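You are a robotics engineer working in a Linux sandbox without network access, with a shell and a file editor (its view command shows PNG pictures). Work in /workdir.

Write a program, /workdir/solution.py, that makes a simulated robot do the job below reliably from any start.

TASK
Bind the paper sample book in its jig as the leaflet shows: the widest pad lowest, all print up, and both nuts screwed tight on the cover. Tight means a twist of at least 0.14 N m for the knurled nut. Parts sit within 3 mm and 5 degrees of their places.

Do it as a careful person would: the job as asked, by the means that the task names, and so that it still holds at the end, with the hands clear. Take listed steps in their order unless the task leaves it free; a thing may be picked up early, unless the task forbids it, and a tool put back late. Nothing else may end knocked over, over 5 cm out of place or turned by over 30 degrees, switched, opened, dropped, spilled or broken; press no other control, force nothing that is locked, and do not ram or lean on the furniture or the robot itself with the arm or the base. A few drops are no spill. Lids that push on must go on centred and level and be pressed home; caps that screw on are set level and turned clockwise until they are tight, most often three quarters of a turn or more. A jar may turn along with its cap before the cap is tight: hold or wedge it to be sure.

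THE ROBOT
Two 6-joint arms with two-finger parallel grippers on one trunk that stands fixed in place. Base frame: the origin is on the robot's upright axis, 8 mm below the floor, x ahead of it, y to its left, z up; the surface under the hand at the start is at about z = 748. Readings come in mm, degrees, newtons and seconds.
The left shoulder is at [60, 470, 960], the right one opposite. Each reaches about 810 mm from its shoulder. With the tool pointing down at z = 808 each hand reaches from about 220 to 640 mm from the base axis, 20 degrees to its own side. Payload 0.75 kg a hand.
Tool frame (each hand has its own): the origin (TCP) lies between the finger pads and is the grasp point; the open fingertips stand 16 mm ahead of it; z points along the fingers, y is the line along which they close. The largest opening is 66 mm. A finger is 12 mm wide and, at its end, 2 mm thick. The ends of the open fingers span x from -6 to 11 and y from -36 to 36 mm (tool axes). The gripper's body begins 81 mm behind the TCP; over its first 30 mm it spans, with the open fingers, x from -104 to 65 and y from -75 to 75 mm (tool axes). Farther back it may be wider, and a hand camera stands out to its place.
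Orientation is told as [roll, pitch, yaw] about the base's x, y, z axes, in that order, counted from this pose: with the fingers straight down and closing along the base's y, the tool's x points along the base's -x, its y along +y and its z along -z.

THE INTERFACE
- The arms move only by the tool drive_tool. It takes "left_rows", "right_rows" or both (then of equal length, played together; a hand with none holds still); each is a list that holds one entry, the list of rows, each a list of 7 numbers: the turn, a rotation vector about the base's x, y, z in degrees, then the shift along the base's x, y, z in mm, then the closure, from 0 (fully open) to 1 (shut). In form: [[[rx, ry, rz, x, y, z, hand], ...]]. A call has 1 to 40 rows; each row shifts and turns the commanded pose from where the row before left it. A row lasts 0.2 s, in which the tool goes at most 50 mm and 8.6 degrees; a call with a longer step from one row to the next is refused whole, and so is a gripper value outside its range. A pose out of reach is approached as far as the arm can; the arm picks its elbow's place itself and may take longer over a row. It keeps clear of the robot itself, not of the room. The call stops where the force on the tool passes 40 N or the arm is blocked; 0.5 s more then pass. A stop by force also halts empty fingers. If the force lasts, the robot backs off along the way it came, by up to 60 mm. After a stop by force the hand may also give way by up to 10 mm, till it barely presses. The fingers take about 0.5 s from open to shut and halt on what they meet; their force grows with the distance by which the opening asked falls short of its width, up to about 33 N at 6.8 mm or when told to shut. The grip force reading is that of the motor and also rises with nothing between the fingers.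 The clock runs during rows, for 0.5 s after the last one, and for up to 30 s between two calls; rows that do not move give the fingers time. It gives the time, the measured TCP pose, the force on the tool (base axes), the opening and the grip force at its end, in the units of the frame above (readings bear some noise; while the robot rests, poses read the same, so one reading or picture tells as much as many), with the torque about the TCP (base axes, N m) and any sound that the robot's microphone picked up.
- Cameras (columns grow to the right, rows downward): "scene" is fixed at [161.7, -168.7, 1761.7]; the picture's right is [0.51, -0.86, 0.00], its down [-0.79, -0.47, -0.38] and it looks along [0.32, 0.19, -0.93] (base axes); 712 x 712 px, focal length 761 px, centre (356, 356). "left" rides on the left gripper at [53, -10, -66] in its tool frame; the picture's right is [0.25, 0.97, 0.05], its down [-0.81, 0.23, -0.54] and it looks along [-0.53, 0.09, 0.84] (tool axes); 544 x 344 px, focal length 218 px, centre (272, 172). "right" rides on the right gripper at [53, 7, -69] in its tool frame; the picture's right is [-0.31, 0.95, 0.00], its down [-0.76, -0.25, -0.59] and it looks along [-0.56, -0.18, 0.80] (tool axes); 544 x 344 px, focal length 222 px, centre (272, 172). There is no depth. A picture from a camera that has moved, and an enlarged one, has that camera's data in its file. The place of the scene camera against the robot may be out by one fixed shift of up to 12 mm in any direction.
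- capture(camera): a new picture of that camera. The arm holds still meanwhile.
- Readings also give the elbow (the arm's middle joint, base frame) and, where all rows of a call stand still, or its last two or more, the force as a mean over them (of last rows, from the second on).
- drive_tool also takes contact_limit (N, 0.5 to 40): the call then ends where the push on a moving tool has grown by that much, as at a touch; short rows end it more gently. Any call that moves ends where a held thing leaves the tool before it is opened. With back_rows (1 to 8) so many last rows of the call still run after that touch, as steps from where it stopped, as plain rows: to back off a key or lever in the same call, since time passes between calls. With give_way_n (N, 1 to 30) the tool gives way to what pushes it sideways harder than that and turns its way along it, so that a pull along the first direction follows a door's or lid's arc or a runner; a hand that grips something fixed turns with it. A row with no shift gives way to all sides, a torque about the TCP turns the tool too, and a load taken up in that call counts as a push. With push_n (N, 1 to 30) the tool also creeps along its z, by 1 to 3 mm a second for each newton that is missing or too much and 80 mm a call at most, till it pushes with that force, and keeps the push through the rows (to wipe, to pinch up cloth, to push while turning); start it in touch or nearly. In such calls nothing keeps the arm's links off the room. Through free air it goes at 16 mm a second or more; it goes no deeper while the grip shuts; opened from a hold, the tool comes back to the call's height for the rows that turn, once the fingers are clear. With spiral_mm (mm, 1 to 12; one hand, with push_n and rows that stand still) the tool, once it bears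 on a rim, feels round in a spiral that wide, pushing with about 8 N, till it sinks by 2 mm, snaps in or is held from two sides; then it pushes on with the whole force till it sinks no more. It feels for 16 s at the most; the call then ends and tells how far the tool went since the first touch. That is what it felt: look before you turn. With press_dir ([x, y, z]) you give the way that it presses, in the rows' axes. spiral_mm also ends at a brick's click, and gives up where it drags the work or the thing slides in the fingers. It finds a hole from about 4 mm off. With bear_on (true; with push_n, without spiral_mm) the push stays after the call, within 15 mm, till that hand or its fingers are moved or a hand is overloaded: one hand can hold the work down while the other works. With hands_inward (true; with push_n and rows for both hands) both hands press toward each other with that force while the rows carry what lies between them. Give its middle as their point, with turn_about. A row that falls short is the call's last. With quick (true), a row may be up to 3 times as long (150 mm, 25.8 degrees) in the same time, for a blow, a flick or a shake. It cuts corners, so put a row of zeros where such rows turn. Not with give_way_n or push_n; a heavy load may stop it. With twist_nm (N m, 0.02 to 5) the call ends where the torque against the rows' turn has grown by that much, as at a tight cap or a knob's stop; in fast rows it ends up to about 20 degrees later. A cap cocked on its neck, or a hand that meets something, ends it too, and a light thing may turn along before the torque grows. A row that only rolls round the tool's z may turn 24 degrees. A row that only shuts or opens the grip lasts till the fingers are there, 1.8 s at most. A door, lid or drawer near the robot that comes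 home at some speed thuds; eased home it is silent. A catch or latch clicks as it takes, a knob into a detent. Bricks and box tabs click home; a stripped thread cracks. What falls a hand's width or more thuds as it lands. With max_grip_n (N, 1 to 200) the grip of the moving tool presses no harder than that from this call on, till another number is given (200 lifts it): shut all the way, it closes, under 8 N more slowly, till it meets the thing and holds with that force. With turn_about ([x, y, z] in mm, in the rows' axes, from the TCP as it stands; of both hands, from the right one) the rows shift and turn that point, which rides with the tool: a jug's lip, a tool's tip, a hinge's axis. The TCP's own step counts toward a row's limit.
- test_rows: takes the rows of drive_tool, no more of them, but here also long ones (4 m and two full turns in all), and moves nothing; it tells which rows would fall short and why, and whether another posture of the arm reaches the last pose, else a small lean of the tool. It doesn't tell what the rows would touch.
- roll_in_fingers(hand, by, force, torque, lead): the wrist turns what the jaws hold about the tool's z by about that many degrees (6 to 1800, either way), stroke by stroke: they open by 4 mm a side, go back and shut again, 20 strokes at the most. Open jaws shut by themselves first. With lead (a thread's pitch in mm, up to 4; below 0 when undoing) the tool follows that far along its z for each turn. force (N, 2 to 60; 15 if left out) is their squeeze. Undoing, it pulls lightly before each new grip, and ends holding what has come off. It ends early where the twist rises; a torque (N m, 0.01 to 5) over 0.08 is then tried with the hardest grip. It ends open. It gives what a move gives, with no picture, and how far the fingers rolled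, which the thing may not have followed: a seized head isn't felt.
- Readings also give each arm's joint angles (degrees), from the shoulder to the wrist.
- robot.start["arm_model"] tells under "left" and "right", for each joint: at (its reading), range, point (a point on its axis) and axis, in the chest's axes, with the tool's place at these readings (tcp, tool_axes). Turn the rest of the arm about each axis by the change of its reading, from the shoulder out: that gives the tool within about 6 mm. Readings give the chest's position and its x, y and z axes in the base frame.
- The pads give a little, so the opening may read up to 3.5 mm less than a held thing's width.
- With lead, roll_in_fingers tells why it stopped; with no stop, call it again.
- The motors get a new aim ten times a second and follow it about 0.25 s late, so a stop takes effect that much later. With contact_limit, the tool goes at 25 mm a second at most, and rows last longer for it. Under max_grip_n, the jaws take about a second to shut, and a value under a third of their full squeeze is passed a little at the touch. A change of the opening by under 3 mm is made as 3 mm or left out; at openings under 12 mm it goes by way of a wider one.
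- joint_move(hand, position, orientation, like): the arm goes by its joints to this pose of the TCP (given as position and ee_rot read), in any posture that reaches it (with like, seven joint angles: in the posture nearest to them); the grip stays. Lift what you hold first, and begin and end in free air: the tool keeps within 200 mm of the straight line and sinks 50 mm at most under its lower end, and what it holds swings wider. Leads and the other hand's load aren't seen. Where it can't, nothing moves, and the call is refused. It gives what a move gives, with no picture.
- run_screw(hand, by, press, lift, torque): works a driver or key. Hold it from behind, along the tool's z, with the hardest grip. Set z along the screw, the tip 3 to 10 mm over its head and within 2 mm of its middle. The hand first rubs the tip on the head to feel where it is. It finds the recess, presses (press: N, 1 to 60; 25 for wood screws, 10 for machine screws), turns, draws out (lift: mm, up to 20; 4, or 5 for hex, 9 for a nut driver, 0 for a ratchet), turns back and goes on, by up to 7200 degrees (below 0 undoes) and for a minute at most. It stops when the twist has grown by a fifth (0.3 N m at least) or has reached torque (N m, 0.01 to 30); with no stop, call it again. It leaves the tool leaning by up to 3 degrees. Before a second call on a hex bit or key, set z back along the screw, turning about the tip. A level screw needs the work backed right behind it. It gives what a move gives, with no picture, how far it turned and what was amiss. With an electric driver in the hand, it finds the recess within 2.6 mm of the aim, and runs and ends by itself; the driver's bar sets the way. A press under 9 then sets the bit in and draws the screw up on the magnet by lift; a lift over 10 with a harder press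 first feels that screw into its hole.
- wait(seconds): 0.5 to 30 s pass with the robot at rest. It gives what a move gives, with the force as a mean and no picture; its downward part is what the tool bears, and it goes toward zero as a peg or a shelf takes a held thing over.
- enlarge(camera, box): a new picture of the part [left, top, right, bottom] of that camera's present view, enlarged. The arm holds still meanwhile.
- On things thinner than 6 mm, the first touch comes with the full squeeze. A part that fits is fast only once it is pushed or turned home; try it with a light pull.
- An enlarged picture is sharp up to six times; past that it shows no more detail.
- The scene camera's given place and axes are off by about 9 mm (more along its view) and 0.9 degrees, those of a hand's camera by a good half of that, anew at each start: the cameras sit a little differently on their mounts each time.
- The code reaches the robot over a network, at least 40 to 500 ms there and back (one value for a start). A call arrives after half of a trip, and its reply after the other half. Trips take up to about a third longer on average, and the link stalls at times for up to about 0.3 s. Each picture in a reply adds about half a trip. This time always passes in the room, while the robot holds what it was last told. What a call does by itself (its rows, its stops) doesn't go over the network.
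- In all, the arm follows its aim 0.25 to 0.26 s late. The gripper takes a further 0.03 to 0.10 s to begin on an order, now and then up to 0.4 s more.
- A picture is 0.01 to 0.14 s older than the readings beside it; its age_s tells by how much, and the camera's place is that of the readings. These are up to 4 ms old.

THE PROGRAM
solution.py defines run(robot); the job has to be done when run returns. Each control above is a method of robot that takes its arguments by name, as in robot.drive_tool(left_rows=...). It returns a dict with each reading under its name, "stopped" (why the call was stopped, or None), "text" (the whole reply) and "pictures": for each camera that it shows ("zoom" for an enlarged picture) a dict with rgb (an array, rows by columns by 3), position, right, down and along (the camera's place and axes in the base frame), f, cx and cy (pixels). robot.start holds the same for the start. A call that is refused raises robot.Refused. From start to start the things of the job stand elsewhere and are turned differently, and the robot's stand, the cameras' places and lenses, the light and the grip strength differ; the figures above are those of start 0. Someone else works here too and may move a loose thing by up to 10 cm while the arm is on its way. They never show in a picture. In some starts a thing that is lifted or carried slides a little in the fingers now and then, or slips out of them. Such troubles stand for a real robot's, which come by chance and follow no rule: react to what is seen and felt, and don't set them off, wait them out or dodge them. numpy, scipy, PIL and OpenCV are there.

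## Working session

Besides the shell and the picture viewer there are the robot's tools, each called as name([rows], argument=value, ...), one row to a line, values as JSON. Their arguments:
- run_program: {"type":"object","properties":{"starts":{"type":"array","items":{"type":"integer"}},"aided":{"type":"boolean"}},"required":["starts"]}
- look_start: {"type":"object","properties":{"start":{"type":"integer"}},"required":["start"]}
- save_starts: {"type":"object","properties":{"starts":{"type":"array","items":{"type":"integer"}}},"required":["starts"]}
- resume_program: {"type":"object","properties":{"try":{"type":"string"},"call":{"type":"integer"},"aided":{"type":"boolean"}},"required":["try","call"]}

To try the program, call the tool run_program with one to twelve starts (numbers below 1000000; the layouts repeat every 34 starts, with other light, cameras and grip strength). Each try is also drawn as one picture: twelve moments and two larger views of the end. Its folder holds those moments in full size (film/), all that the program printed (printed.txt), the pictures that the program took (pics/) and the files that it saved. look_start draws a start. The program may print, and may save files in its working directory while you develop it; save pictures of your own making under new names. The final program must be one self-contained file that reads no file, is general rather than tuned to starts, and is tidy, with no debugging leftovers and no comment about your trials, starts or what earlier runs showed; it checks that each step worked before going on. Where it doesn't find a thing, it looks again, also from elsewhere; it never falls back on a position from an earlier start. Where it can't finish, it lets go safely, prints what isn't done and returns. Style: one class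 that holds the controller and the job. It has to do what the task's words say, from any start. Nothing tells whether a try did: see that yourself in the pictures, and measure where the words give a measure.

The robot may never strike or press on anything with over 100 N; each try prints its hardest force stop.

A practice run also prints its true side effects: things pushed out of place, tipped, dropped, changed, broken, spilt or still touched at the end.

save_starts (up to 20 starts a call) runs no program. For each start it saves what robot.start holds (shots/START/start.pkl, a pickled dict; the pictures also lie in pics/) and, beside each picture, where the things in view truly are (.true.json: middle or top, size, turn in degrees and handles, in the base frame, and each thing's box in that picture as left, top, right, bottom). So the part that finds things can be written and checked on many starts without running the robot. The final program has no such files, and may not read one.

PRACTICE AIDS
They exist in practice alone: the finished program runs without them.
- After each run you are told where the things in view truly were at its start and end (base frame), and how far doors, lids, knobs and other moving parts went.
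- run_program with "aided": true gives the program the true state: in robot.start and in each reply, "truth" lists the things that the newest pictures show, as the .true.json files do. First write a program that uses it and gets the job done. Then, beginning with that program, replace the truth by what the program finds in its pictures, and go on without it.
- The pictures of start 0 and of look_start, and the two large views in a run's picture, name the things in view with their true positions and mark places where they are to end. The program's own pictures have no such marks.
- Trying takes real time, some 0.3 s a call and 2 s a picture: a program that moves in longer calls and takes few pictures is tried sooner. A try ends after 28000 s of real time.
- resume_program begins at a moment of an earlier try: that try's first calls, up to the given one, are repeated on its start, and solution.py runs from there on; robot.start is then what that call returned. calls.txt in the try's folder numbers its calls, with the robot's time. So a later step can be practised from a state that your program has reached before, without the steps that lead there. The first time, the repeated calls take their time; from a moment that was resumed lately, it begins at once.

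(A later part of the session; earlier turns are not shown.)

```bash
cd /workdir && cat src/g_bind.py src/h_job.py
```

```text
    # ---- Binding ----

    def seat(self, kind, post=0.0):
        """Where a part belongs on the stack, or a nut on its post."""
        return self.jig @ pose(np.array([post, POST_Y, self.stack]) * self.scale - self.holes(kind).mean(0))

    def lookout(self, arm, start, tips):
        """A pose close to this one from which the camera sees the posts' tips past the fingers and their load."""
        view, lens = self.look(arm), inv(arm.mount @ arm.mount_error)
        self.blank(view, view.free, apply(lens @ arm.held.pose, self.outline(arm.held.kind)))
        window = cv2.distanceTransform(view.free, cv2.DIST_L2, 3)

        def cost(tool):
            seen = np.minimum(self.sample(window, self.pixels(view, apply(lens @ inv(tool), tips))) / 15, 1)
            cramped = min(self.clearance(apply(tool, BODY))) < 12
            return norm(tool - start) / 100 + self.strain(arm, tool) / 2 - 2 * np.mean(seen ** 2) + 9 * cramped

        sideways = range(-60, 61, 12)
        return min((pose(shift) @ start for shift in grid(sideways, sideways, (24, 45, 70))), key=cost)

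    def spot_post(self, view, tip):
        """How far beside this place a view shows a post's chamfered tip, or None if it does not."""
        camera, radius = self.camera(view), POST_RADIUS * self.scale
        eye, neck = camera[:3, 3] - tip, -Z * CHAMFER * self.scale
        ring, across = self.circle_edges(neck, radius, 0.25, 24), unit(np.cross(Z, eye))
        edges = np.vstack([self.circle_edges(0 * Z, radius + neck[2], 0.25, 24), ring[ring[:, 0, :2] @ eye[:2] < 0]]
                          + [edge(radius * out + neck, radius * out - 7 * Z, -0.25 * out, 6) for out in (-across, across)])
        shifts = grid(*[np.arange(-3.5, 3.55, 0.1)] * 2, (0,))
        inner, outer = (self.sample(view.rgb, self.pixels(view, apply(inv(camera), tip + shifts[:, None] + points)))
                        for points in (edges[:, 2], 2 * edges[:, 0] - edges[:, 2]))
        score = np.log(4 + norm(inner - outer, axis=2)).mean(1)
        best = shifts[score.argmax()]
        rival = score[norm(shifts - best, axis=1) > 0.7].max()
        return best[:2] if score.max() > max(np.median(score) + 0.95, rival + 0.2) else None

    def sight_posts(self, arm, seat):
        """Corrects a seat by where the hand that holds the thing for it sees the posts."""
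        above = seat @ pose(Z * (POST_TOP - self.stack) * self.scale)
        tips = apply(above, self.holes(arm.held.kind))
        self.travel(arm, self.lookout(arm, above @ inv(arm.held.pose), tips), CARRY_HEIGHT)
        slopes, shifts = [np.diag([0.05, 0.05, 0.3, 0.3])], [np.zeros(4)]
        for tip in tips:
            view = self.look(arm, tip[None], 28)
            shift, ray = self.spot_post(view, tip), tip - self.camera(view)[:3, 3]
            if shift is not None:
                slopes.append(np.c_[np.eye(3, 2), -ray / ray[2], np.radians(np.cross(Z, tip - seat[:3, 3]))][:2])
                shifts.append(shift)
        *shift, yaw = np.linalg.lstsq(np.vstack(slopes), np.concatenate(shifts), rcond=None)[0]
        return pose(shift) @ seat @ turned(Z, yaw)

    def view_book(self, arm, points):
        """Looks at these points of the book from two sides."""
        arm.closure, views = 0.0, []
        for _ in range(2):
            self.visit(arm, apply(self.jig @ pose(15 * Z), self.outline("wood")), 215, unlike=views)
            self.sight_jig(self.look(arm, apply(self.jig, self.outline("wood"))), self.jig, (3, 1.5, 1), 0.6)
            views.append(self.look(arm, points, 8))
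        return [(view, self.camera(view)) for view in views]

    def grip_serves(self, arm, seat, slack=0.0):
        """Whether the hand still holds its thing, which may have slid, so that it can bring it to a seat."""
        if not self.holds(arm):
            return False
        self.measure_held(arm, slack)
        return self.strain(arm, seat @ inv(arm.held.pose)) < np.inf

    def touch_cover(self, arm, seat):
        """Corrects the height of a nut's seat by touching the cover with the held nut; None if it cannot."""
        beside = pose(-24 * self.jig[:3, 0] * np.sign((inv(self.jig) @ seat)[0, 3])) @ seat
        self.travel(arm, pose(30 * Z) @ beside @ inv(arm.held.pose), CARRY_HEIGHT)
        if not self.grip_serves(arm, beside):
            return None
        self.line(arm, pose(14 * Z) @ beside @ inv(arm.held.pose))
        self.lower(arm, pose(-6 * Z) @ beside @ inv(arm.held.pose), press=TOUCH)
        seat = pose(Z * self.hole_height(arm, seat)) @ seat if self.grip_serves(arm, seat, NUT_SLACK) else None
        self.line(arm, pose(28 * Z) @ self.tool(arm))
        return seat

    def hole_offsets(self, arm, seat):
        """How far the held thing's holes are from their places in a seat."""
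        holes = self.holes(arm.held.kind)
        return apply(inv(seat) @ self.tool(arm) @ arm.held.pose, holes) - holes

    def hole_height(self, arm, seat):
        return self.hole_offsets(arm, seat)[:, 2].max()

    def threaded(self, arm, seat):
        """Whether the posts are in the held thing's holes."""
        depth = (POST_TOP - self.stack) * self.scale - self.hole_height(arm, seat)
        return (self.holds(arm) and depth > (1.3 if arm.held.kind == "brass" else 3.5)
                and norm(self.hole_offsets(arm, seat)[:, :2], axis=1).max() < 6)

    @staticmethod
    def scatter(tries):
        """Aims that spiral outward from try to try."""
        return pose(apply(turned(Z, 137.5 * tries), X * 0.3 * np.sqrt(tries)))

    def thread(self, arm, seat):
        """Puts the held thing over the posts, and a part down onto the stack; tells whether that worked."""
        held, tips = arm.held, (POST_TOP - self.stack) * self.scale
        nut = held.kind == "brass"
        for tries in range(12):
            if tries % 3 == 0:
                aim = self.touch_cover(arm, seat) if nut else seat
                if aim is None:
                    return False
                aim = self.sight_posts(arm, aim)
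            self.line(arm, pose(Z * (tips + 24)) @ aim @ inv(held.pose))
            if not self.grip_serves(arm, aim, NUT_SLACK * nut):
                return False
            goal = pose(Z * tips) @ aim @ self.scatter(tries) @ inv(held.pose)
            self.line(arm, pose(15 * Z) @ goal)
            self.lower(arm, pose(4 * Z) @ goal)
            for _ in range(4):
                if norm((self.tool(arm) - goal)[:2, 3]) > 0.9:
                    self.nudge(arm, goal, 0 * Z)
            self.lower(arm, pose(-6 * Z) @ goal, press=TOUCH)
            self.measure_held(arm, NUT_SLACK * nut)
            if not nut:
                self.slide_down(arm, aim)
            elif not self.threaded(arm, aim):  # Turning backward helps a nut on, and keeps the thread from catching it.
                self.follow(arm, [self.solve(arm, self.tool(arm) @ held.pose @ turned(Z, 8) @ inv(held.pose))], 1.0)
            if self.threaded(arm, aim):
                return True
            if nut:
                self.line(arm, self.tool(arm) @ held.pose @ pose(4 * Z, 16 * Z) @ inv(held.pose))
            self.line(arm, pose(22 * Z) @ self.tool(arm))
        return False

    def slide_down(self, arm, seat):
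        """Takes the held part down the posts, level and easing it past where it sticks, till it or a finger lands."""
        misses, blocked, enough = 0, False, 1.8 if arm.held.kind == "dark" else 3.5
        for _ in range(30):
            fingers = apply(inv(seat) @ self.tool(arm), FINGER)[:, 2].min()
            if min(self.hole_height(arm, seat), fingers + 2) < min(enough + misses / 5, 3.5) or not self.threaded(arm, seat):
                return
            misses += blocked
            goal = seat @ self.scatter(misses) @ inv(arm.held.pose)
            height = (self.tool(arm) - goal)[2, 3]
            if blocked:
                self.line(arm, pose(Z * (height + 5)) @ goal)
            blocked = self.lower(arm, pose(Z * max(height - 7, -1)) @ goal) > 0.5 or height < 0
            self.measure_held(arm)

    def put_on(self, kind, post=0.0):
        """Puts a thing over the posts; gives its pose as seen afterwards."""
        place = None
        for _ in range(7):
            arm, seat = self.fetch(kind, self.seat(kind, post), place)
            if self.thread(arm, seat) or not self.holds(arm):
                self.let_go(arm)
                found, place = self.check_seat(arm, kind, post), None
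                if found is not None:
                    return found
            else:
                self.missed.append(seat @ inv(arm.held.pose))
                place = self.set_aside(arm)
        raise RuntimeError(f"the {NAMES[kind]} does not go onto the posts")

    def check_seat(self, arm, kind, post=0.0):
        """The pose of a thing that lies or hangs on the posts, or None if it is not there."""
        seat, holes, tips = self.seat(kind, post), self.holes(kind), (POST_TOP - self.stack) * self.scale
        guesses = [seat @ pose(Z * rise) for rise in np.arange(3 * (kind == "brass"), tips - 4, 6)]
        views = self.view_book(arm, np.vstack([apply(guess, self.outline(kind)) for guess in guesses]))
        found = max((self.fit(self.model(kind), guess, np.multiply(self.freedom(kind), (2, 2, 4, 3, 3, 2)), views, (5, 3, 2, 1))
                     for guess in guesses), key=lambda found: found.hits)
        offsets = apply(inv(seat) @ found.pose, holes) - holes - Z * tips / 2
        on_posts = (np.abs(offsets) < (3.5, 3.5, tips / 2 + 2)).all() and found.pose[2, 2] > 0.97
        return found.pose if on_posts and found.share > 0.5 else None

    def add(self, kind):
        """Puts a pad or the cover on the stack, gripping it anew as long as it hangs on the posts."""
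        found = None
        for _ in range(8):
            found = self.put_on(kind) if found is None else found
            seat = self.seat(kind)
            if apply(inv(seat) @ found, self.holes(kind))[:, 2].max() < (2 if kind == "dark" else 3.2):
                self.stack += SIZES[kind][2]
                return
            take = min(self.options(kind, found, True), key=lambda option: option.cost)
            if self.grip(kind, take):
                self.slide_down(take.arm, seat)
                self.let_go(take.arm)
            found = self.check_seat(take.arm, kind)
        raise RuntimeError(f"the {NAMES[kind]} does not go down the posts")

    # ---- Screwing ----

    def longest_stroke(self, seat):
        """The arm that can turn a nut farthest in one grip, and its grasps in the nut's seat, clockwise."""
        choices = []
        for arm, lean in product(self.arms, range(0, 41, 5)):
            grasp = self.grasp("brass", 0, -lean, 0)
            hold = np.array([turned(Z, -yaw) @ grasp for yaw in range(0, 720, YAW_STEP)])
            easy = [self.strain(arm, tool) < 1 and self.solve(arm, tool)[2] > STEADY_ELBOW
                    and min(self.clearance(apply(tool, BODY))) > 15 for tool in seat @ pose(10 * Z) @ hold]
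            choices += [(len(hold[run]) * YAW_STEP - 2.5 * lean, arm, hold[run])
                        for run in ndimage.find_objects(ndimage.label(easy)[0]) if len(hold[run]) >= 10]
        if not choices:
            raise RuntimeError("a post cannot be reached")
        return max(choices, key=lambda choice: choice[0])[1:]

    def straddle(self, arm, nut, grasp):
        """Sets the open fingers on both sides of a nut on its post; gives its pose as seen, or None."""
        arm.closure = 1 - (SIZES["brass"][1] * self.scale + 14) / FULL_OPENING
        for _ in range(4):
            self.travel(arm, pose(24 * Z) @ nut @ grasp)
            seen = self.glance(arm, "brass", nut, (3, 3, 0.2, 0.05, 0.05, 1), (5, 3, 1.5, 1))
            if seen is not None:
                tool = seen @ grasp
                self.line(arm, pose(13 * Z) @ tool)
                if -4 < self.lower(arm, pose(0.5 * Z) @ tool, 3.5) < 1 and norm((self.tool(arm) - tool)[:2, 3]) < 2.2:
                    return seen
        return None

    def turn_nut(self, arm, nut, hold, step, limit=np.inf):
        """Grips a nut and turns it through these grasps, so many at a time; gives the twists.

        It ends early where the twist passes the limit or the fingers slide off their place.
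        """
        nut = self.straddle(arm, nut, hold[0])
        if nut is None:
            return []
        closure, twists, shift = arm.closure, [], np.zeros(3)
        self.spread(arm, 0)
        held = inv(self.tool(arm)) @ nut
        held[1, 3] = 0
        tools = nut @ hold[1:] @ inv(held @ hold[0])
        for part in np.split(tools, range(step, len(tools), step)) if self.holds(arm, "brass") else ():
            free = self.follow(arm, [self.solve(arm, pose(shift) @ tool) for tool in part], PRESS)
            twists.append(-arm.torque / part[-1][2, 2])
            drift = (self.tool(arm) - part[-1]) @ held[:, 3]
            shift[:2] -= drift[:2] / 2
            if not (free and twists[-1] < limit and norm(drift[:2]) < 3.5 and -4 < drift[2] < 2
                    and self.holds(arm, "brass")):
                break
        arm.closure = closure
        self.follow(arm, [arm.joints], PRESS / 4)
        return twists

    def fasten(self, post):
        """Sets a nut on a post, runs it down in long strokes and tightens it in short ones."""
        nut = self.put_on("brass", post)
        arm, hold = self.longest_stroke(self.seat("brass", post))
        short, twists, firm = hold[min(len(hold) // 2 - 1, len(hold) - 10):][:10], [], 0
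        for _ in range(14):
            place = self.seat("brass", post)
            place[:3, 3], height = nut[:3, 3], nut[2, 3] - place[2, 3]
            if firm >= FIRM_READINGS and height < 1.5:
                return
            for _ in range(5):
                if max(twists, default=0) > SEATING_TWIST:
                    twists = self.turn_nut(arm, place, short, 1)
                    firm += sum(twist > FIRM_TWIST for twist in twists) * (height < 1.5)
                else:
                    step = 5 if height > 1.3 else 3
                    twists = self.turn_nut(arm, place, hold, step, SEATING_TWIST)
                    down = np.clip(height, 0, PITCH * min(len(twists) * step, len(hold)) * YAW_STEP / 360)
                    place, height = pose(-Z * down) @ place, height - down
                if not twists or firm >= FIRM_READINGS:
                    break
            self.line(arm, pose(40 * Z) @ self.tool(arm))
            nut = self.check_seat(arm, "brass", post)
            if nut is None:
                raise RuntimeError("a nut is no longer in its place")
        raise RuntimeError("a nut does not get tight")

    # ---- The job ----

    def prepare(self):
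        for arm in self.arms:
            self.calibrate(arm)
        self.survey()
        self.clear_nuts()

    def withdraw(self):
        """Lays down what a hand still holds and takes both hands out of the way."""
        for arm in sorted(self.arms, key=lambda arm: arm.parked):
            if arm.held:
                self.set_aside(arm)
        for arm in self.arms:
            self.park(arm)

    def bind(self):
        steps = [("finding the jig and the leaflet", self.prepare)]
        steps += [(f"adding the {NAMES[kind]}", partial(self.add, kind)) for kind in SIZES if kind != "brass"]
        steps += [(f"fastening the {side} nut", partial(self.fasten, post))
                  for side, post in (("left", -POST_X), ("right", POST_X))]
        try:
            while steps:
                steps[0][1]()
                del steps[0]
            print("The book is bound and both nuts are tight.")
        except (RuntimeError, self.robot.Refused) as trouble:
            print(f"Stopped: {trouble}. Not done: {', '.join(name for name, _ in steps)}.")
        try:
            self.withdraw()
        except (ValueError, self.robot.Refused) as trouble:
            print(f"The hands are not clear: {trouble}.")


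def run(robot):
    BookBinder(robot).bind()
```

```bash
cd /workdir && cat src/b_arm.py src/d_fit.py
```

```text
    def __init__(self, robot):
        self.robot = robot
        self.arms = [self.new_arm("left", -1), self.new_arm("right", 1)]
        self.scale = 0.96
        self.table = 742.0
        self.jig = self.leaflet = None
        self.sightings, self.missed = [], []
        self.cast = np.zeros(3)
        self.stack = BOARD[2]
        self.map = np.full(MAP_SHAPE + (3,), UNSEEN, np.float32)
        self.cells = MAP_ORIGIN + MAP_CELL * np.moveaxis(np.indices(MAP_SHAPE), 0, -1)

    def new_arm(self, name, side):
        start = self.robot.start
        picture = start["pictures"][name]
        arm = Record(name=name, side=side, shoulder=np.array([60.0, -470 * side, 960]),
                     offsets=np.zeros(6), base=np.eye(4), mount_error=np.eye(4), finger_fit=np.eye(4),
                     mount=inv(self.read_pose(start, name)) @ self.picture_pose(picture),
                     closure=0.0, parked=False, held=None, table_tint=None)
        self.read(arm, start)
        arm.command, arm.doubt = arm.joints - START_TRAIL, np.diag(COMMAND_DOUBT ** 2)
        arm.wide = self.new_view(arm, picture)
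        return arm

    # ---- The arms' geometry ----

    @staticmethod
    def read_pose(reply, name):
        tool = pose(reply[name + "_position"])
        tool[:3, :3] = Rotation.from_euler("xyz", reply[name + "_ee_rot"], degrees=True).as_matrix()
        return tool @ turned(Y, 180)

    def read(self, arm, reply):
        tool = self.read_pose(reply, arm.name)
        arm.joints, arm.opening = self.inverse(arm, tool), reply[arm.name + "_opening"]
        arm.force, arm.torque = reply[arm.name + "_force"][2], -tool[:3, 2] @ reply[arm.name + "_torque"]

    @staticmethod
    def forward(arm, joints):
        """The tool's pose as the robot reckons it from these joint angles."""
        waist, shoulder, elbow, forearm, wrist, roll = joints
        return (pose(arm.shoulder, Z * arm.side * waist) @ turned(Y, shoulder)
                @ pose((ELBOW_OFFSET, 0, UPPER_ARM), Y * (elbow - 90))
                @ pose(X * FOREARM, X * arm.side * forearm) @ turned(Y, wrist)
                @ turned(X, arm.side * roll) @ pose(X * HAND, Y * 90))

    @staticmethod
    def inverse(arm, tool):
        """Undoes forward; for a pose out of reach the elbow comes out straight."""
        wrist = tool[:3, 3] - HAND * tool[:3, 2] - arm.shoulder
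        span, upper = norm(wrist), np.hypot(UPPER_ARM, ELBOW_OFFSET)
        crook = np.arctan2(ELBOW_OFFSET, UPPER_ARM)
        bend, lift = np.arccos(np.clip([(span ** 2 - upper ** 2 - FOREARM ** 2) / (2 * upper * FOREARM),
                                        (span ** 2 + upper ** 2 - FOREARM ** 2) / (2 * upper * span)], -1, 1))
        waist, shoulder, elbow = np.degrees([np.arctan2(wrist[1], wrist[0]),
                                             np.arccos(wrist[2] / span) - lift - crook, bend + crook])
        rest = turned(Y, 90 - shoulder - elbow) @ turned(Z, -waist) @ tool
        return np.r_[arm.side * waist, shoulder, elbow,
                     np.degrees([arm.side * np.arctan2(rest[1, 2], -rest[2, 2]), np.arccos(rest[0, 2]),
                                 arm.side * np.arctan2(rest[0, 1], -rest[0, 0])])]

    def tool(self, arm, joints=None):
        """The tool's true pose at these readings, or now."""
        return arm.base @ self.forward(arm, (arm.joints if joints is None else joints) + arm.offsets)

    def solve(self, arm, tool):
        """The readings at which the tool truly has this pose."""
        return self.inverse(arm, inv(arm.base) @ tool) - arm.offsets

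    def give(self, arm, joints):
        """By how much the joints' commands must lie ahead for the tool to press straight down with 1 N."""
        levers = [(self.tool(arm, joints + turn) - self.tool(arm, joints))[2, 3] for turn in np.eye(6)]
        return -np.degrees(levers) / STIFFNESS

    def trail(self, arm, joints, press=0.0):
        """By how much the readings pass the commands, for joints that turn backward and forward."""
        return TRAIL + (WEIGHT - press * RELIEF) * self.give(arm, joints)

    def strain(self, arm, tool):
        """A cost that grows toward the joints' limits and the robot's body and is infinite past them."""
        joints = self.solve(arm, tool)
        room = (np.minimum(joints - JOINT_LOW, JOINT_HIGH - joints) - JOINT_MARGIN) / [5, 5, 10, 20, 8, 5]
        if room.min() > 0 and tool[0, 3] < 400:
            balls = apply(self.forward(arm, joints), BALLS)[:, ::2]
            room = np.r_[room, (norm(np.maximum(balls - BEAM, 0), axis=1) - BALL_RADII) / 8]
        return np.exp(-room).sum() if room.min() > 0 else np.inf

    # ---- Keeping clear ----

    def clearance(self, points):
        """How far the points keep above the book and the loose things, and from the leaflet and the wall."""
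        level = np.where(np.abs(points[:, 1]) > 520, 125.0, 22.0)
        if self.jig is not None:
            local = apply(inv(self.jig), points) / self.scale
            on_book = (np.abs(local[:, :2]) < (84, 32)).all(1)
            at_post = np.hypot(np.abs(local[:, 0]) - POST_X, local[:, 1] - POST_Y) < 14
            level[on_book] = (PLATE[2] + np.minimum(max(self.stack, 12), 70 + 1.6 * local[on_book, 1])) * self.scale
            level[at_post] = (PLATE[2] + POST_TOP + 6) * self.scale
        return (points[:, 2] - self.table - level).min(), self.back_gap(points).min()

    def back_gap(self, points):
        if self.leaflet is None:
            return 545 + 0.55 * (points[:, 2] - self.table) - points[:, 0]
        across, back, up = apply(inv(self.leaflet.pose), points).T
        lean = np.radians(LEAFLET_LEAN)
        gap = np.max([np.abs(across) - self.leaflet.width / 2, up - self.leaflet.height,
                      up * np.sin(lean) - back * np.cos(lean)], 0)
        return np.minimum(gap, WALL - apply(inv(self.jig), points)[:, 1])

    def finger_gap(self, tool, opening):
        """How far the fingers keep from the book's steps, its posts and their nuts."""
        steps = BOOK_STEPS.clip(max=(np.inf, np.inf, self.stack))
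        reach = 8 if self.stack == COVER_TOP else 2
        posts = grid((-POST_X, POST_X), (POST_Y,), (POST_TOP - 2,))[:, None] + reach * grid(*[(-1, 1)] * 3)
        points = apply(inv(tool) @ self.jig, np.vstack([steps, *posts]) * self.scale)
        points[:, 1] = np.abs(points[:, 1]) - opening / 2
        return (points @ FINGER_FACES[:, :3].T + FINGER_FACES[:, 3]).max(1).min()

    def route(self, arm, start, goal, height):
        """Joint angles from start to goal that keep the hand and its load over height and off the leaflet."""
        tips = grid((-1, 10), (-36, 36), (16,))
        if arm.held:
            tips = np.vstack([tips, apply(arm.held.pose, self.outline(arm.held.kind))])
        count = int(np.abs((goal - start) / [4, 4, 5, 6, 6, 7]).max()) + 3
        tools = [self.tool(arm, joints) for joints in np.linspace(start, goal, count)]
        needs = np.zeros((count, 3))
        for need, tool in zip(needs, tools):
            body, ends = apply(tool, BODY), apply(tool, tips)
            need[2] = max(0, self.table + height - ends[:, 2].min(), 15 - self.clearance(body)[0],
                          12 - self.clearance(ends)[0])
            while need[0] < 250 and self.back_gap(np.vstack([body, ends]) + need * [-1, 0, 1]).min() < 15:
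                need[0] += 5
        apart = np.abs(np.subtract.outer(np.arange(count), np.arange(count)))
        needs = (needs[None] - 12 * np.maximum(apart - 1, 0)[..., None]).max(1) * [-1, 0, 1]
        path = [self.solve(arm, pose(need) @ tool) for need, tool in zip(needs, tools)]
        path = np.unwrap([start] + path, period=360, axis=0)[1:]
        return list(np.clip(path, JOINT_LOW + JOINT_MARGIN - 3, JOINT_HIGH)) + [goal]

    # ---- Moving ----

    def drive(self, arm, commands, speed=220.0, **options):
        """Sends the arm through these joint commands; tells whether nothing stopped it."""
        rows, joints, ahead = [], arm.command, [np.maximum(command, JOINT_LOW - 2) for command in commands][::-1]
        while ahead:
            start, end = self.forward(arm, joints), self.forward(arm, ahead[-1])
            turn, shift = to_vector(end @ inv(start))[3:], end[:3, 3] - start[:3, 3]
            count = np.ceil(max(norm(shift) / (0.2 * speed), norm(turn) / 8.4))
            if count > 1:
                ahead.append(joints + (ahead[-1] - joints) / count)
            else:
                joints = ahead.pop()
                rows.append((np.r_[turn, shift, arm.closure].tolist(), joints))
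        rows += [([0.0] * 6 + [arm.closure], joints)] * 2
        for first in range(0, len(rows), 40):
            batch, steps = zip(*rows[first:first + 40])
            reply = self.robot.drive_tool(**{arm.name + "_rows": [list(batch)]}, **options)
            self.read(arm, reply)
            arm.command = steps[-1]
            if reply["stopped"] or "out of reach" in reply["text"]:
                arm.command, arm.doubt = arm.joints - self.trail(arm, arm.joints)[1], np.diag(COMMAND_DOUBT ** 2)
                return False
        return True

    def follow(self, arm, path, press=0.0, **options):
        """Leads the readings along a path, commanding each joint ahead by as much as it trails or gives."""
        path, expected = np.array(path), arm.joints
        most, least = np.swapaxes([self.trail(arm, joints, press) for joints in path], 0, 1)
        forward = 0.5 + 0.5 * np.clip(np.diff([arm.joints, *path], axis=0) / 0.15, -1, 1)
        if press:
            forward[:, 1] = np.minimum(2 * forward[:, 1], 1)
        trail = most + forward * (least - most)
        if press:
            return self.drive(arm, path - trail, **options)
        for low, high in zip(path - trail + least, path - trail + most):
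            expected = np.clip(expected, low, high)
        taut = arm.joints - 0.7 * trail[0] - 0.15 * (most + least)[0]
        free = self.drive(arm, [taut, *(path - trail)], **options)
        if free:
            self.anchor(arm, arm.joints - expected)
        return free

    def anchor(self, arm, surprise):
        """The commanded pose cannot be read; a Kalman filter infers it from where a free arm comes to rest."""
        start = self.forward(arm, arm.command)

        def change(error):
            return self.inverse(arm, pose(error[:3]) @ start @ pose(turn=error[3:])) - self.inverse(arm, start)

        slope = np.transpose([change(0.01 * step) / 0.01 for step in np.eye(6)])
        doubt = arm.doubt + np.diag(COMMAND_CREEP ** 2)
        gain = doubt @ slope.T @ inv(slope @ doubt @ slope.T + np.diag(TRAIL_DOUBT ** 2))
        arm.command, arm.doubt = arm.command + change(gain @ surprise), doubt - gain @ slope @ doubt

    def line(self, arm, goal, speed=100.0, **options):
        """Moves the tool straight to a pose."""
        start = self.tool(arm)
        change = to_vector(inv(start) @ goal)
        count = int(max(norm(change[:3]) / 20, norm(change[3:]) / 6)) + 1
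        path = [self.solve(arm, start @ from_vector(change * (k + 1) / count)) for k in range(count)]
        path = np.unwrap([arm.joints] + path, period=360, axis=0)[1:]
        return self.follow(arm, np.clip(path, JOINT_LOW, JOINT_HIGH), speed=speed, **options)

    def nudge(self, arm, goal, shift):
        """Shifts the tool a little, and most of the way back to the vertical through a pose."""
        level = pose(Z * (self.tool(arm) - goal)[2, 3]) @ goal
        here, ahead = self.solve(arm, level), self.solve(arm, pose(shift) @ level)
        command = arm.command + ahead - here + 0.65 * (here - arm.joints)
        if ahead[1] > here[1]:
            command[1] = max(command[1], min(ahead[1], arm.joints[1] + 0.3) - 0.75)
        return self.drive(arm, [command])

    def lower(self, arm, goal, step=3.0, press=5.0):
        """Goes on down to a pose in steps that undo the drift; gives the height that is left.

        It ends early where the tool presses with about that force, falls far behind its command or strays.
        A soft arm that presses down also pushes outward, so a stalled tool is braced against that.
        """
        height, behind, brace, braced = (self.tool(arm) - goal)[2, 3], 0.0, 0.0, 0.0
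        while height > 0.5 and behind < 3 * press and (behind < 2 or arm.force < FRICTION + press):
            down = min(step / 2 if brace else step, height + 1)
            sway = (self.tool(arm, arm.joints + self.give(arm, arm.joints)) - self.tool(arm))[:2, 3]
            free = self.nudge(arm, goal, np.r_[(brace - braced) * sway, -down])
            height, before = (self.tool(arm) - goal)[2, 3], height
            if not free or norm((self.tool(arm) - goal)[:2, 3]) > 9:
                break
            behind = max(0.0, behind + 0.8 * down + height - before)
            stalled = before - height < down / 2 and arm.force > FRICTION + 1
            brace, braced = stalled * (arm.force - FRICTION + 1), brace
        return height

    def travel(self, arm, goal, height=90.0):
        """Moves the tool through free air to a pose, once the other arm is out of the way."""
        for other in self.arms:
            if other is not arm:
                self.park(other)
        arm.parked = False
        return self.cross(arm, self.solve(arm, goal), height)

    def cross(self, arm, joints, height):
        return self.follow(arm, self.route(arm, arm.joints, joints, height))

    def park(self, arm):
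        if not arm.parked:
            arm.parked = self.cross(arm, PARKED, 160.0) or self.cross(arm, PARKED, 160.0)

    def relax(self, arm):
        """Takes back the part of the command that only presses."""
        most, least = self.trail(arm, arm.joints)
        self.drive(arm, [arm.joints - 0.75 * np.clip(arm.joints - arm.command, least, most) - (least + most) / 8])

    def spread(self, arm, opening):
        arm.closure = float(np.clip(1 - opening / FULL_OPENING, 0, 1))
        self.drive(arm, [])

    # ---- Fitting edges ----

    @staticmethod
    def pixels(view, points):
        """Where points of the camera's frame lie in its picture."""
        return points[..., :2] / np.maximum(points[..., 2:], 1) * view.focal + view.centre

    @staticmethod
    def sample(image, pixels, method=cv2.INTER_LINEAR):
        pixels = np.clip(pixels, -9999, 9999).astype(np.float32)
        values = cv2.remap(image, pixels.reshape(len(pixels), -1, 2), None, method)
        return values.reshape(pixels.shape[:-1] + image.shape[2:])

    def match_edges(self, view, place, samples, reach, colour=None):
        """Seeks each sample's edge within reach; gives its point, pixel, normal and success."""
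        seen = apply(place, samples)
        spots = self.pixels(view, seen)
        free = self.sample(view.free, spots, cv2.INTER_NEAREST).all(1)
        if free.sum() < 4:
            return np.zeros((0, 8))
        on, ahead, inside, foot = spots[free].transpose(1, 0, 2)
        along = unit(ahead - on)
        normal = along[:, ::-1] * [1, -1]
        normal *= np.sign(((on - inside) * normal).sum(1))[:, None]
        side = np.maximum(((foot - on) * normal).sum(1), 0)[:, None]
        span = max(reach * view.focal / np.median(seen[free, 0, 2]), 2.0)
        step = max(span / 24, 0.5)
        count = int(span / step)
        offsets = np.arange(-count - 4, count + 5) * step

        def profile(start):
            line = start[:, None] + normal[:, None] * offsets[:, None]
            return sum(self.sample(view.rgb, line + k * along[:, None], cv2.INTER_CUBIC)
                       for k in (-1, 0, 1)) / 3

        def rise(values):
            return (values[:, 5:-3] + values[:, 6:-2] - values[:, 2:-6] - values[:, 3:-5]) / 2

        if colour is None:
            own = sum(self.sample(view.rgb, inside + k * along) for k in (-2, 0, 2))[:, None] / 3
            colour = np.median(own, 0)
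            if reach <= 4:
                colour = colour * np.clip(own.sum(2, keepdims=True) / max(colour.sum(), 1), 0.6, 1.8)
        unlike = norm(profile(on) - colour, axis=2)
        lower = (side > 0) * norm(rise(profile(on + side * normal)), axis=2)
        score = (np.sqrt(np.maximum(rise(unlike), 0)) + 0.8 * np.sqrt(lower)) ** 2
        score /= 1 + (unlike[:, :-8] / (15 + 0.2 * norm(colour, axis=-1))) ** 4
        offsets = offsets[4:-4]
        best = 1 + np.argmax((score * np.exp(-0.35 * (offsets / span) ** 2))[:, 1:-1], 1)
        before, peak, after = (score[np.arange(len(on)), best + k] for k in (-1, 0, 1))
        between = np.clip((after - before) / np.maximum(4 * peak - 2 * before - 2 * after, 1e-6), -1, 1)
        found = on + normal * (offsets[best] + step * between)[:, None]
        good = (peak > np.where(side[:, 0] > 0, 14, 7)) & (self.sample(view.free, found + 2 * normal, cv2.INTER_NEAREST) > 0)
        return np.c_[samples[free, 0], found, normal, good]

    def fit(self, model, guess, doubt, views, reaches, start=None, colour=None):
        """Fits a model's edges to (view, camera pose) pairs; doubt is the guess's uncertainty."""
        place = guess if start is None else start
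        prior = np.diag(1 / np.square(doubt, dtype=float))
        for reach in reaches:
            matches = []
            for view, camera in views:
                local = inv(camera) @ place
                matches.append(np.vstack([self.match_edges(view, local, samples, reach, colour)
                                          for samples in model(inv(local)[:3, 3]) if len(samples)]))
            for _ in range(4):
                information, gradient, hits = np.zeros((6, 6)), np.zeros(6), []
                for (view, camera), match in zip(views, matches):
                    local = inv(camera) @ place
                    points, found, normal, good = np.split(match, [3, 5, 7], 1)
                    seen = apply(local, points)
                    density = view.focal / np.maximum(seen[:, 2], 1)
                    miss = ((found - self.pixels(view, seen)) * normal).sum(1)
                    slope = np.c_[normal, -(normal * seen[:, :2]).sum(1) / seen[:, 2]]
                    slope = density[:, None] * slope @ local[:3, :3]
                    slope = np.c_[slope, np.radians(np.cross(points, slope))]
                    noise = np.maximum(0.4, 0.15 * reach * density)
                    weight = good[:, 0] / (noise ** 2 + miss ** 2)
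                    information += slope.T @ (weight[:, None] * slope)
                    gradient += slope.T @ (weight * miss)
                    hits.append(good[:, 0] * (np.abs(miss) < 2.5 * noise))
                gradient -= prior @ to_vector(inv(guess) @ place)
                place = place @ from_vector(np.linalg.solve(information + prior, gradient))
        hits = np.concatenate(hits)
        return Record(pose=place, information=information, hits=hits.sum(),
                      share=hits.sum() / max(len(hits), 1))
```

```bash
cd /workdir && cat exp/nutst.py exp/brass.py exp/full.py exp/m80.py; cat summ.py
```

```text
from brass import *
import time
def states(b,place,views):
    R=[]
    for tilt,yaw in [(0,0),(180,0),*product((42,90),range(0,360,45))]:
        rest=b.resting(tilt); start=place@turned(Z,yaw)@pose(-X*rest[0,2]*9)@rest
        f=S._fit(b,b.nut_edges,start,(8,8,8,*([1,1] if tilt%180==0 else [20,2]),.01),views,(8,5,3,1.5,1))
        R.append((f.share,f.hits,tilt,yaw,f))
    return sorted(R,key=lambda r:-r[0])
if __name__=='__main__':
    out=[]
    for i,f in enumerate(sorted(glob.glob('/workdir/runs/04[3-9]*/n*.pkl'))+['/workdir/runs/037_start30/d0939_measure.pkl']):
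        d=load(f); t=time.time(); R=states(b,d.guess,d.views)
        best={}
        for r in R: best.setdefault(r[2],r)
        print(f[14:],getattr(d,'truth').get('tilt'),' '.join('%d/%d:%.2f/%d'%(r[2],r[3],r[0],r[1]) for r in best.values()),'2nd %d/%d %.2f'%(R[2][2],R[2][3],R[2][0]),'axis',R[0][4].pose[:3,2],d.near[:3,2] if hasattr(d,'near') else '','%.1fs'%(time.time()-t))
        S.overlay(b,b.nut_edges,R[0][4].pose,d.views,'/tmp/o%d.jpg'%i,1); 
        im=Image.open('/tmp/o%d.jpg'%i); x=0; P=[]
        for v,c in d.views:
            p=b.pixels(v,apply(inv(c)@R[0][4].pose,Z*8))*2; r=v.focal/apply(inv(c)@R[0][4].pose,Z*8)[2]*36
            P.append(np.array(im.crop((x+p[0]-r,p[1]-r,x+p[0]+r,p[1]+r)).resize((260,260)))); x+=2*v.rgb.shape[1]
        if d.truth.get('tilt')==90: out.append(np.vstack(P))
    Image.fromarray(np.hstack(out[:6])).save('/workdir/pics/a.png')
import sys,pickle,glob; sys.path.insert(0,'/workdir')
import solution as S; from solution import *; from mont import mont
b=BookBinder.__new__(BookBinder)
def load(f):
    d=pickle.load(open(f,'rb')); b.scale,b.stack=d['scale'],d['stack']
    d['views']=[(Record(**{**v,'rgb':v['rgb'].astype(np.float32)}),c) for v,c in d['views']]; return Record(**d)
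if __name__=='__main__':
    for f in sorted(glob.glob('/workdir/runs/02[89]*/d*.pkl')):
        d=load(f); v,c=d.views[0]
        if d.kind=='brass':
            p=b.sample(v.rgb,b.pixels(v,apply(inv(c)@d.result,b.model('brass')(Z*100)[0][:48,2])));p=p[np.argsort(p[:,0])]; print(f[14:],p[[4,24,43]].round().tolist())
def main(b): b.bind()
def record(b,near,tag):
    """two views of the nut, saved with the truth"""
    arm=min(b.arms,key=lambda a:a.parked); arm.closure=0.
    b.visit(arm,apply(near,b.outline('brass')),250); b.chart(b.look(arm))
    s,place=b.spot('brass',near[:3,3],60)[0]
    points=apply(place@pose(6*Z),b.outline('brass')); views=[b.look(arm,points,16)]
    b.visit(arm,points,190,unlike=views); views.append(b.look(arm,points,24))
    t=min([t for t in REC[-1][2]['truth'] if t['name']=='knurled nut'],key=lambda t:norm(t['centre']-place[:3,3]))
    P(b,'RECORD',tag,'score %.2f'%s,place[:3,3],near[:3,3],t)
    pickle.dump(dict(scale=b.scale,stack=b.stack,table=b.table,guess=place,near=near,truth=t,views=[(dict(rgb=v.rgb.astype(np.uint8),free=v.free,focal=v.focal,centre=v.centre),b.camera(v)) for v in views]),open('n%04d_%s.pkl'%(b.robot.n,tag),'wb'))
    d=(place[:3,3]-apply(near,Z*8*b.scale))*(1,1,0)
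    return pose(d)@near if norm(d)>4 else near
def aside(b,arm,rest):
    kind,grasp='brass',rest@inv(arm.held.pose)
    c,place=min(((own+cost+min(b.stance(arm,place@turned(Z,180)@grasp),2),place) for own,stop in b.free_places(kind)[:250] for cost,place in [b.effort(arm,kind,grasp,stop)]),key=lambda c:c[0])
    P(b,'aside cost %.2f'%c,to_vector(place))
    b.lay_down(arm,place@rest); return place@rest
def take(b,nut,want):
    """grasp with the tool leaning by want toward the axis' heading"""
    tilt,heading=np.degrees([np.arccos(nut[2,2]*.999999),np.arctan2(nut[1,2],nut[0,2])]); middle=Z*9*b.scale
    tip=np.maximum(apply(nut,middle)-3*Z,(-np.inf,-np.inf,b.table+6)); C=[]
    for arm,yaw,flip in product(b.arms,range(0,360,15) if abs(tilt-90)>70 else (heading,),(0,180)):
        place=pose(apply(nut,middle),Z*yaw)@turned(Y,tilt)@pose(-middle); tool=pose(tip,Z*yaw)@turned(Y,want)@turned(Z,flip)@turned(X,180)@pose(-FINGERTIP)
        C.append(Record(cost=b.stance(arm,tool,34),arm=arm,place=place,grasp=inv(place)@tool))
    c=min(C,key=lambda c:c.cost); P(b,'take cost',c.cost); assert c.cost<9
    assert b.pick('brass',c); return c.arm
def main(b):
    for arm in b.arms: b.calibrate(arm)
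    b.survey(); dump(b)
    g,m=BookBinder.glance,BookBinder.measure_held
    nut=b.set_aside(b.fetch('brass',b.jig@pose(90*Z))[0])
    BookBinder.glance=lambda b,arm,kind,place,*a:(lambda r:place if r is None else r)(g(b,arm,kind,place,*a))
    BookBinder.measure_held=lambda b,arm,slack=0:m(b,arm,1e9) or True
    for lean,rest in ((-42,82),(-42,171),(42,98),(20,42)):
        nut=record(b,aside(b,take(b,nut,lean),b.resting(rest)),str(rest))
        nut=nut@pose(Z*9*b.scale)@turned(Y,{82:8,171:9,98:-8,42:0}[rest])@pose(-Z*9*b.scale)
        dump(b)
"""summ.py NNN : one line of events per run"""
import sys,glob,re
for d in sorted(glob.glob('/workdir/runs/%s_*'%sys.argv[1]),key=lambda d:int(d.split('start')[1])):
    try: L=open(d+'/log.txt').read().split('\n')
    except OSError: print(d,'no log'); continue
    o=[]; n0=0; turns=0; bad=0; pk=[]
    for l in L:
        m=re.match(r'\[(\d+) (\d+)s\] +(\w+)(.*)',l)
        if '!!' in l: o.append('!!'+l.split()[1])
        if 'Error' in l: o.append(l[:60])
        if not m: continue
        n,w,r=int(m[1]),m[3],m[4].split()
        if w=='PLAN': o.append('| '+r[0][:2]+' '+re.search(r'(left|right) lean (\S+)',l).expand(r'\1')[0]+re.search(r'lean (\S+)',l)[1]+('' if 'direct' in l else '*'))
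        if w=='PICK':
            n0=n
            if r[1]=='False': o.append('MISS@%d'%n)
        if w=='SLIDING' or w=='ENGAGED' and n>n0: o.append('e%d'%(n-n0)); n0=n
        if w=='ENGAGED' and r[0]!='True': o.append('LOST@%d'%n)
        if w in('ASIDE','FLIP','TAMP','RESEAT'): o.append('%s@%d'%(w,n))
        if w=='DRAWN': o.append('DRAWN@%d'%n)
        if w=='SLID': o.append('s%d'%(n-n0)); n0=n
        if w=='SEAT' and r[1]=='None': o.append('NOSEAT@%d'%n)
        if w=='survey' and len(o): o.append('SURVEY@%d'%n)
        if w=='TURN':
            turns+=1; T=[int(x) for x in l.split(' T ')[1].split('|')[0].split()] if ' T ' in l else []; bad+=not T; pk+=T
        if w=='FASTENED': o.append('t%d/%d pk%d OK'%(turns,bad,sorted(pk)[-3])); turns=bad=0; pk=[]
    print(d.split('start')[1],*o,*(['t%d/%d'%(turns,bad)] if turns else []),L[-2][:14])
```

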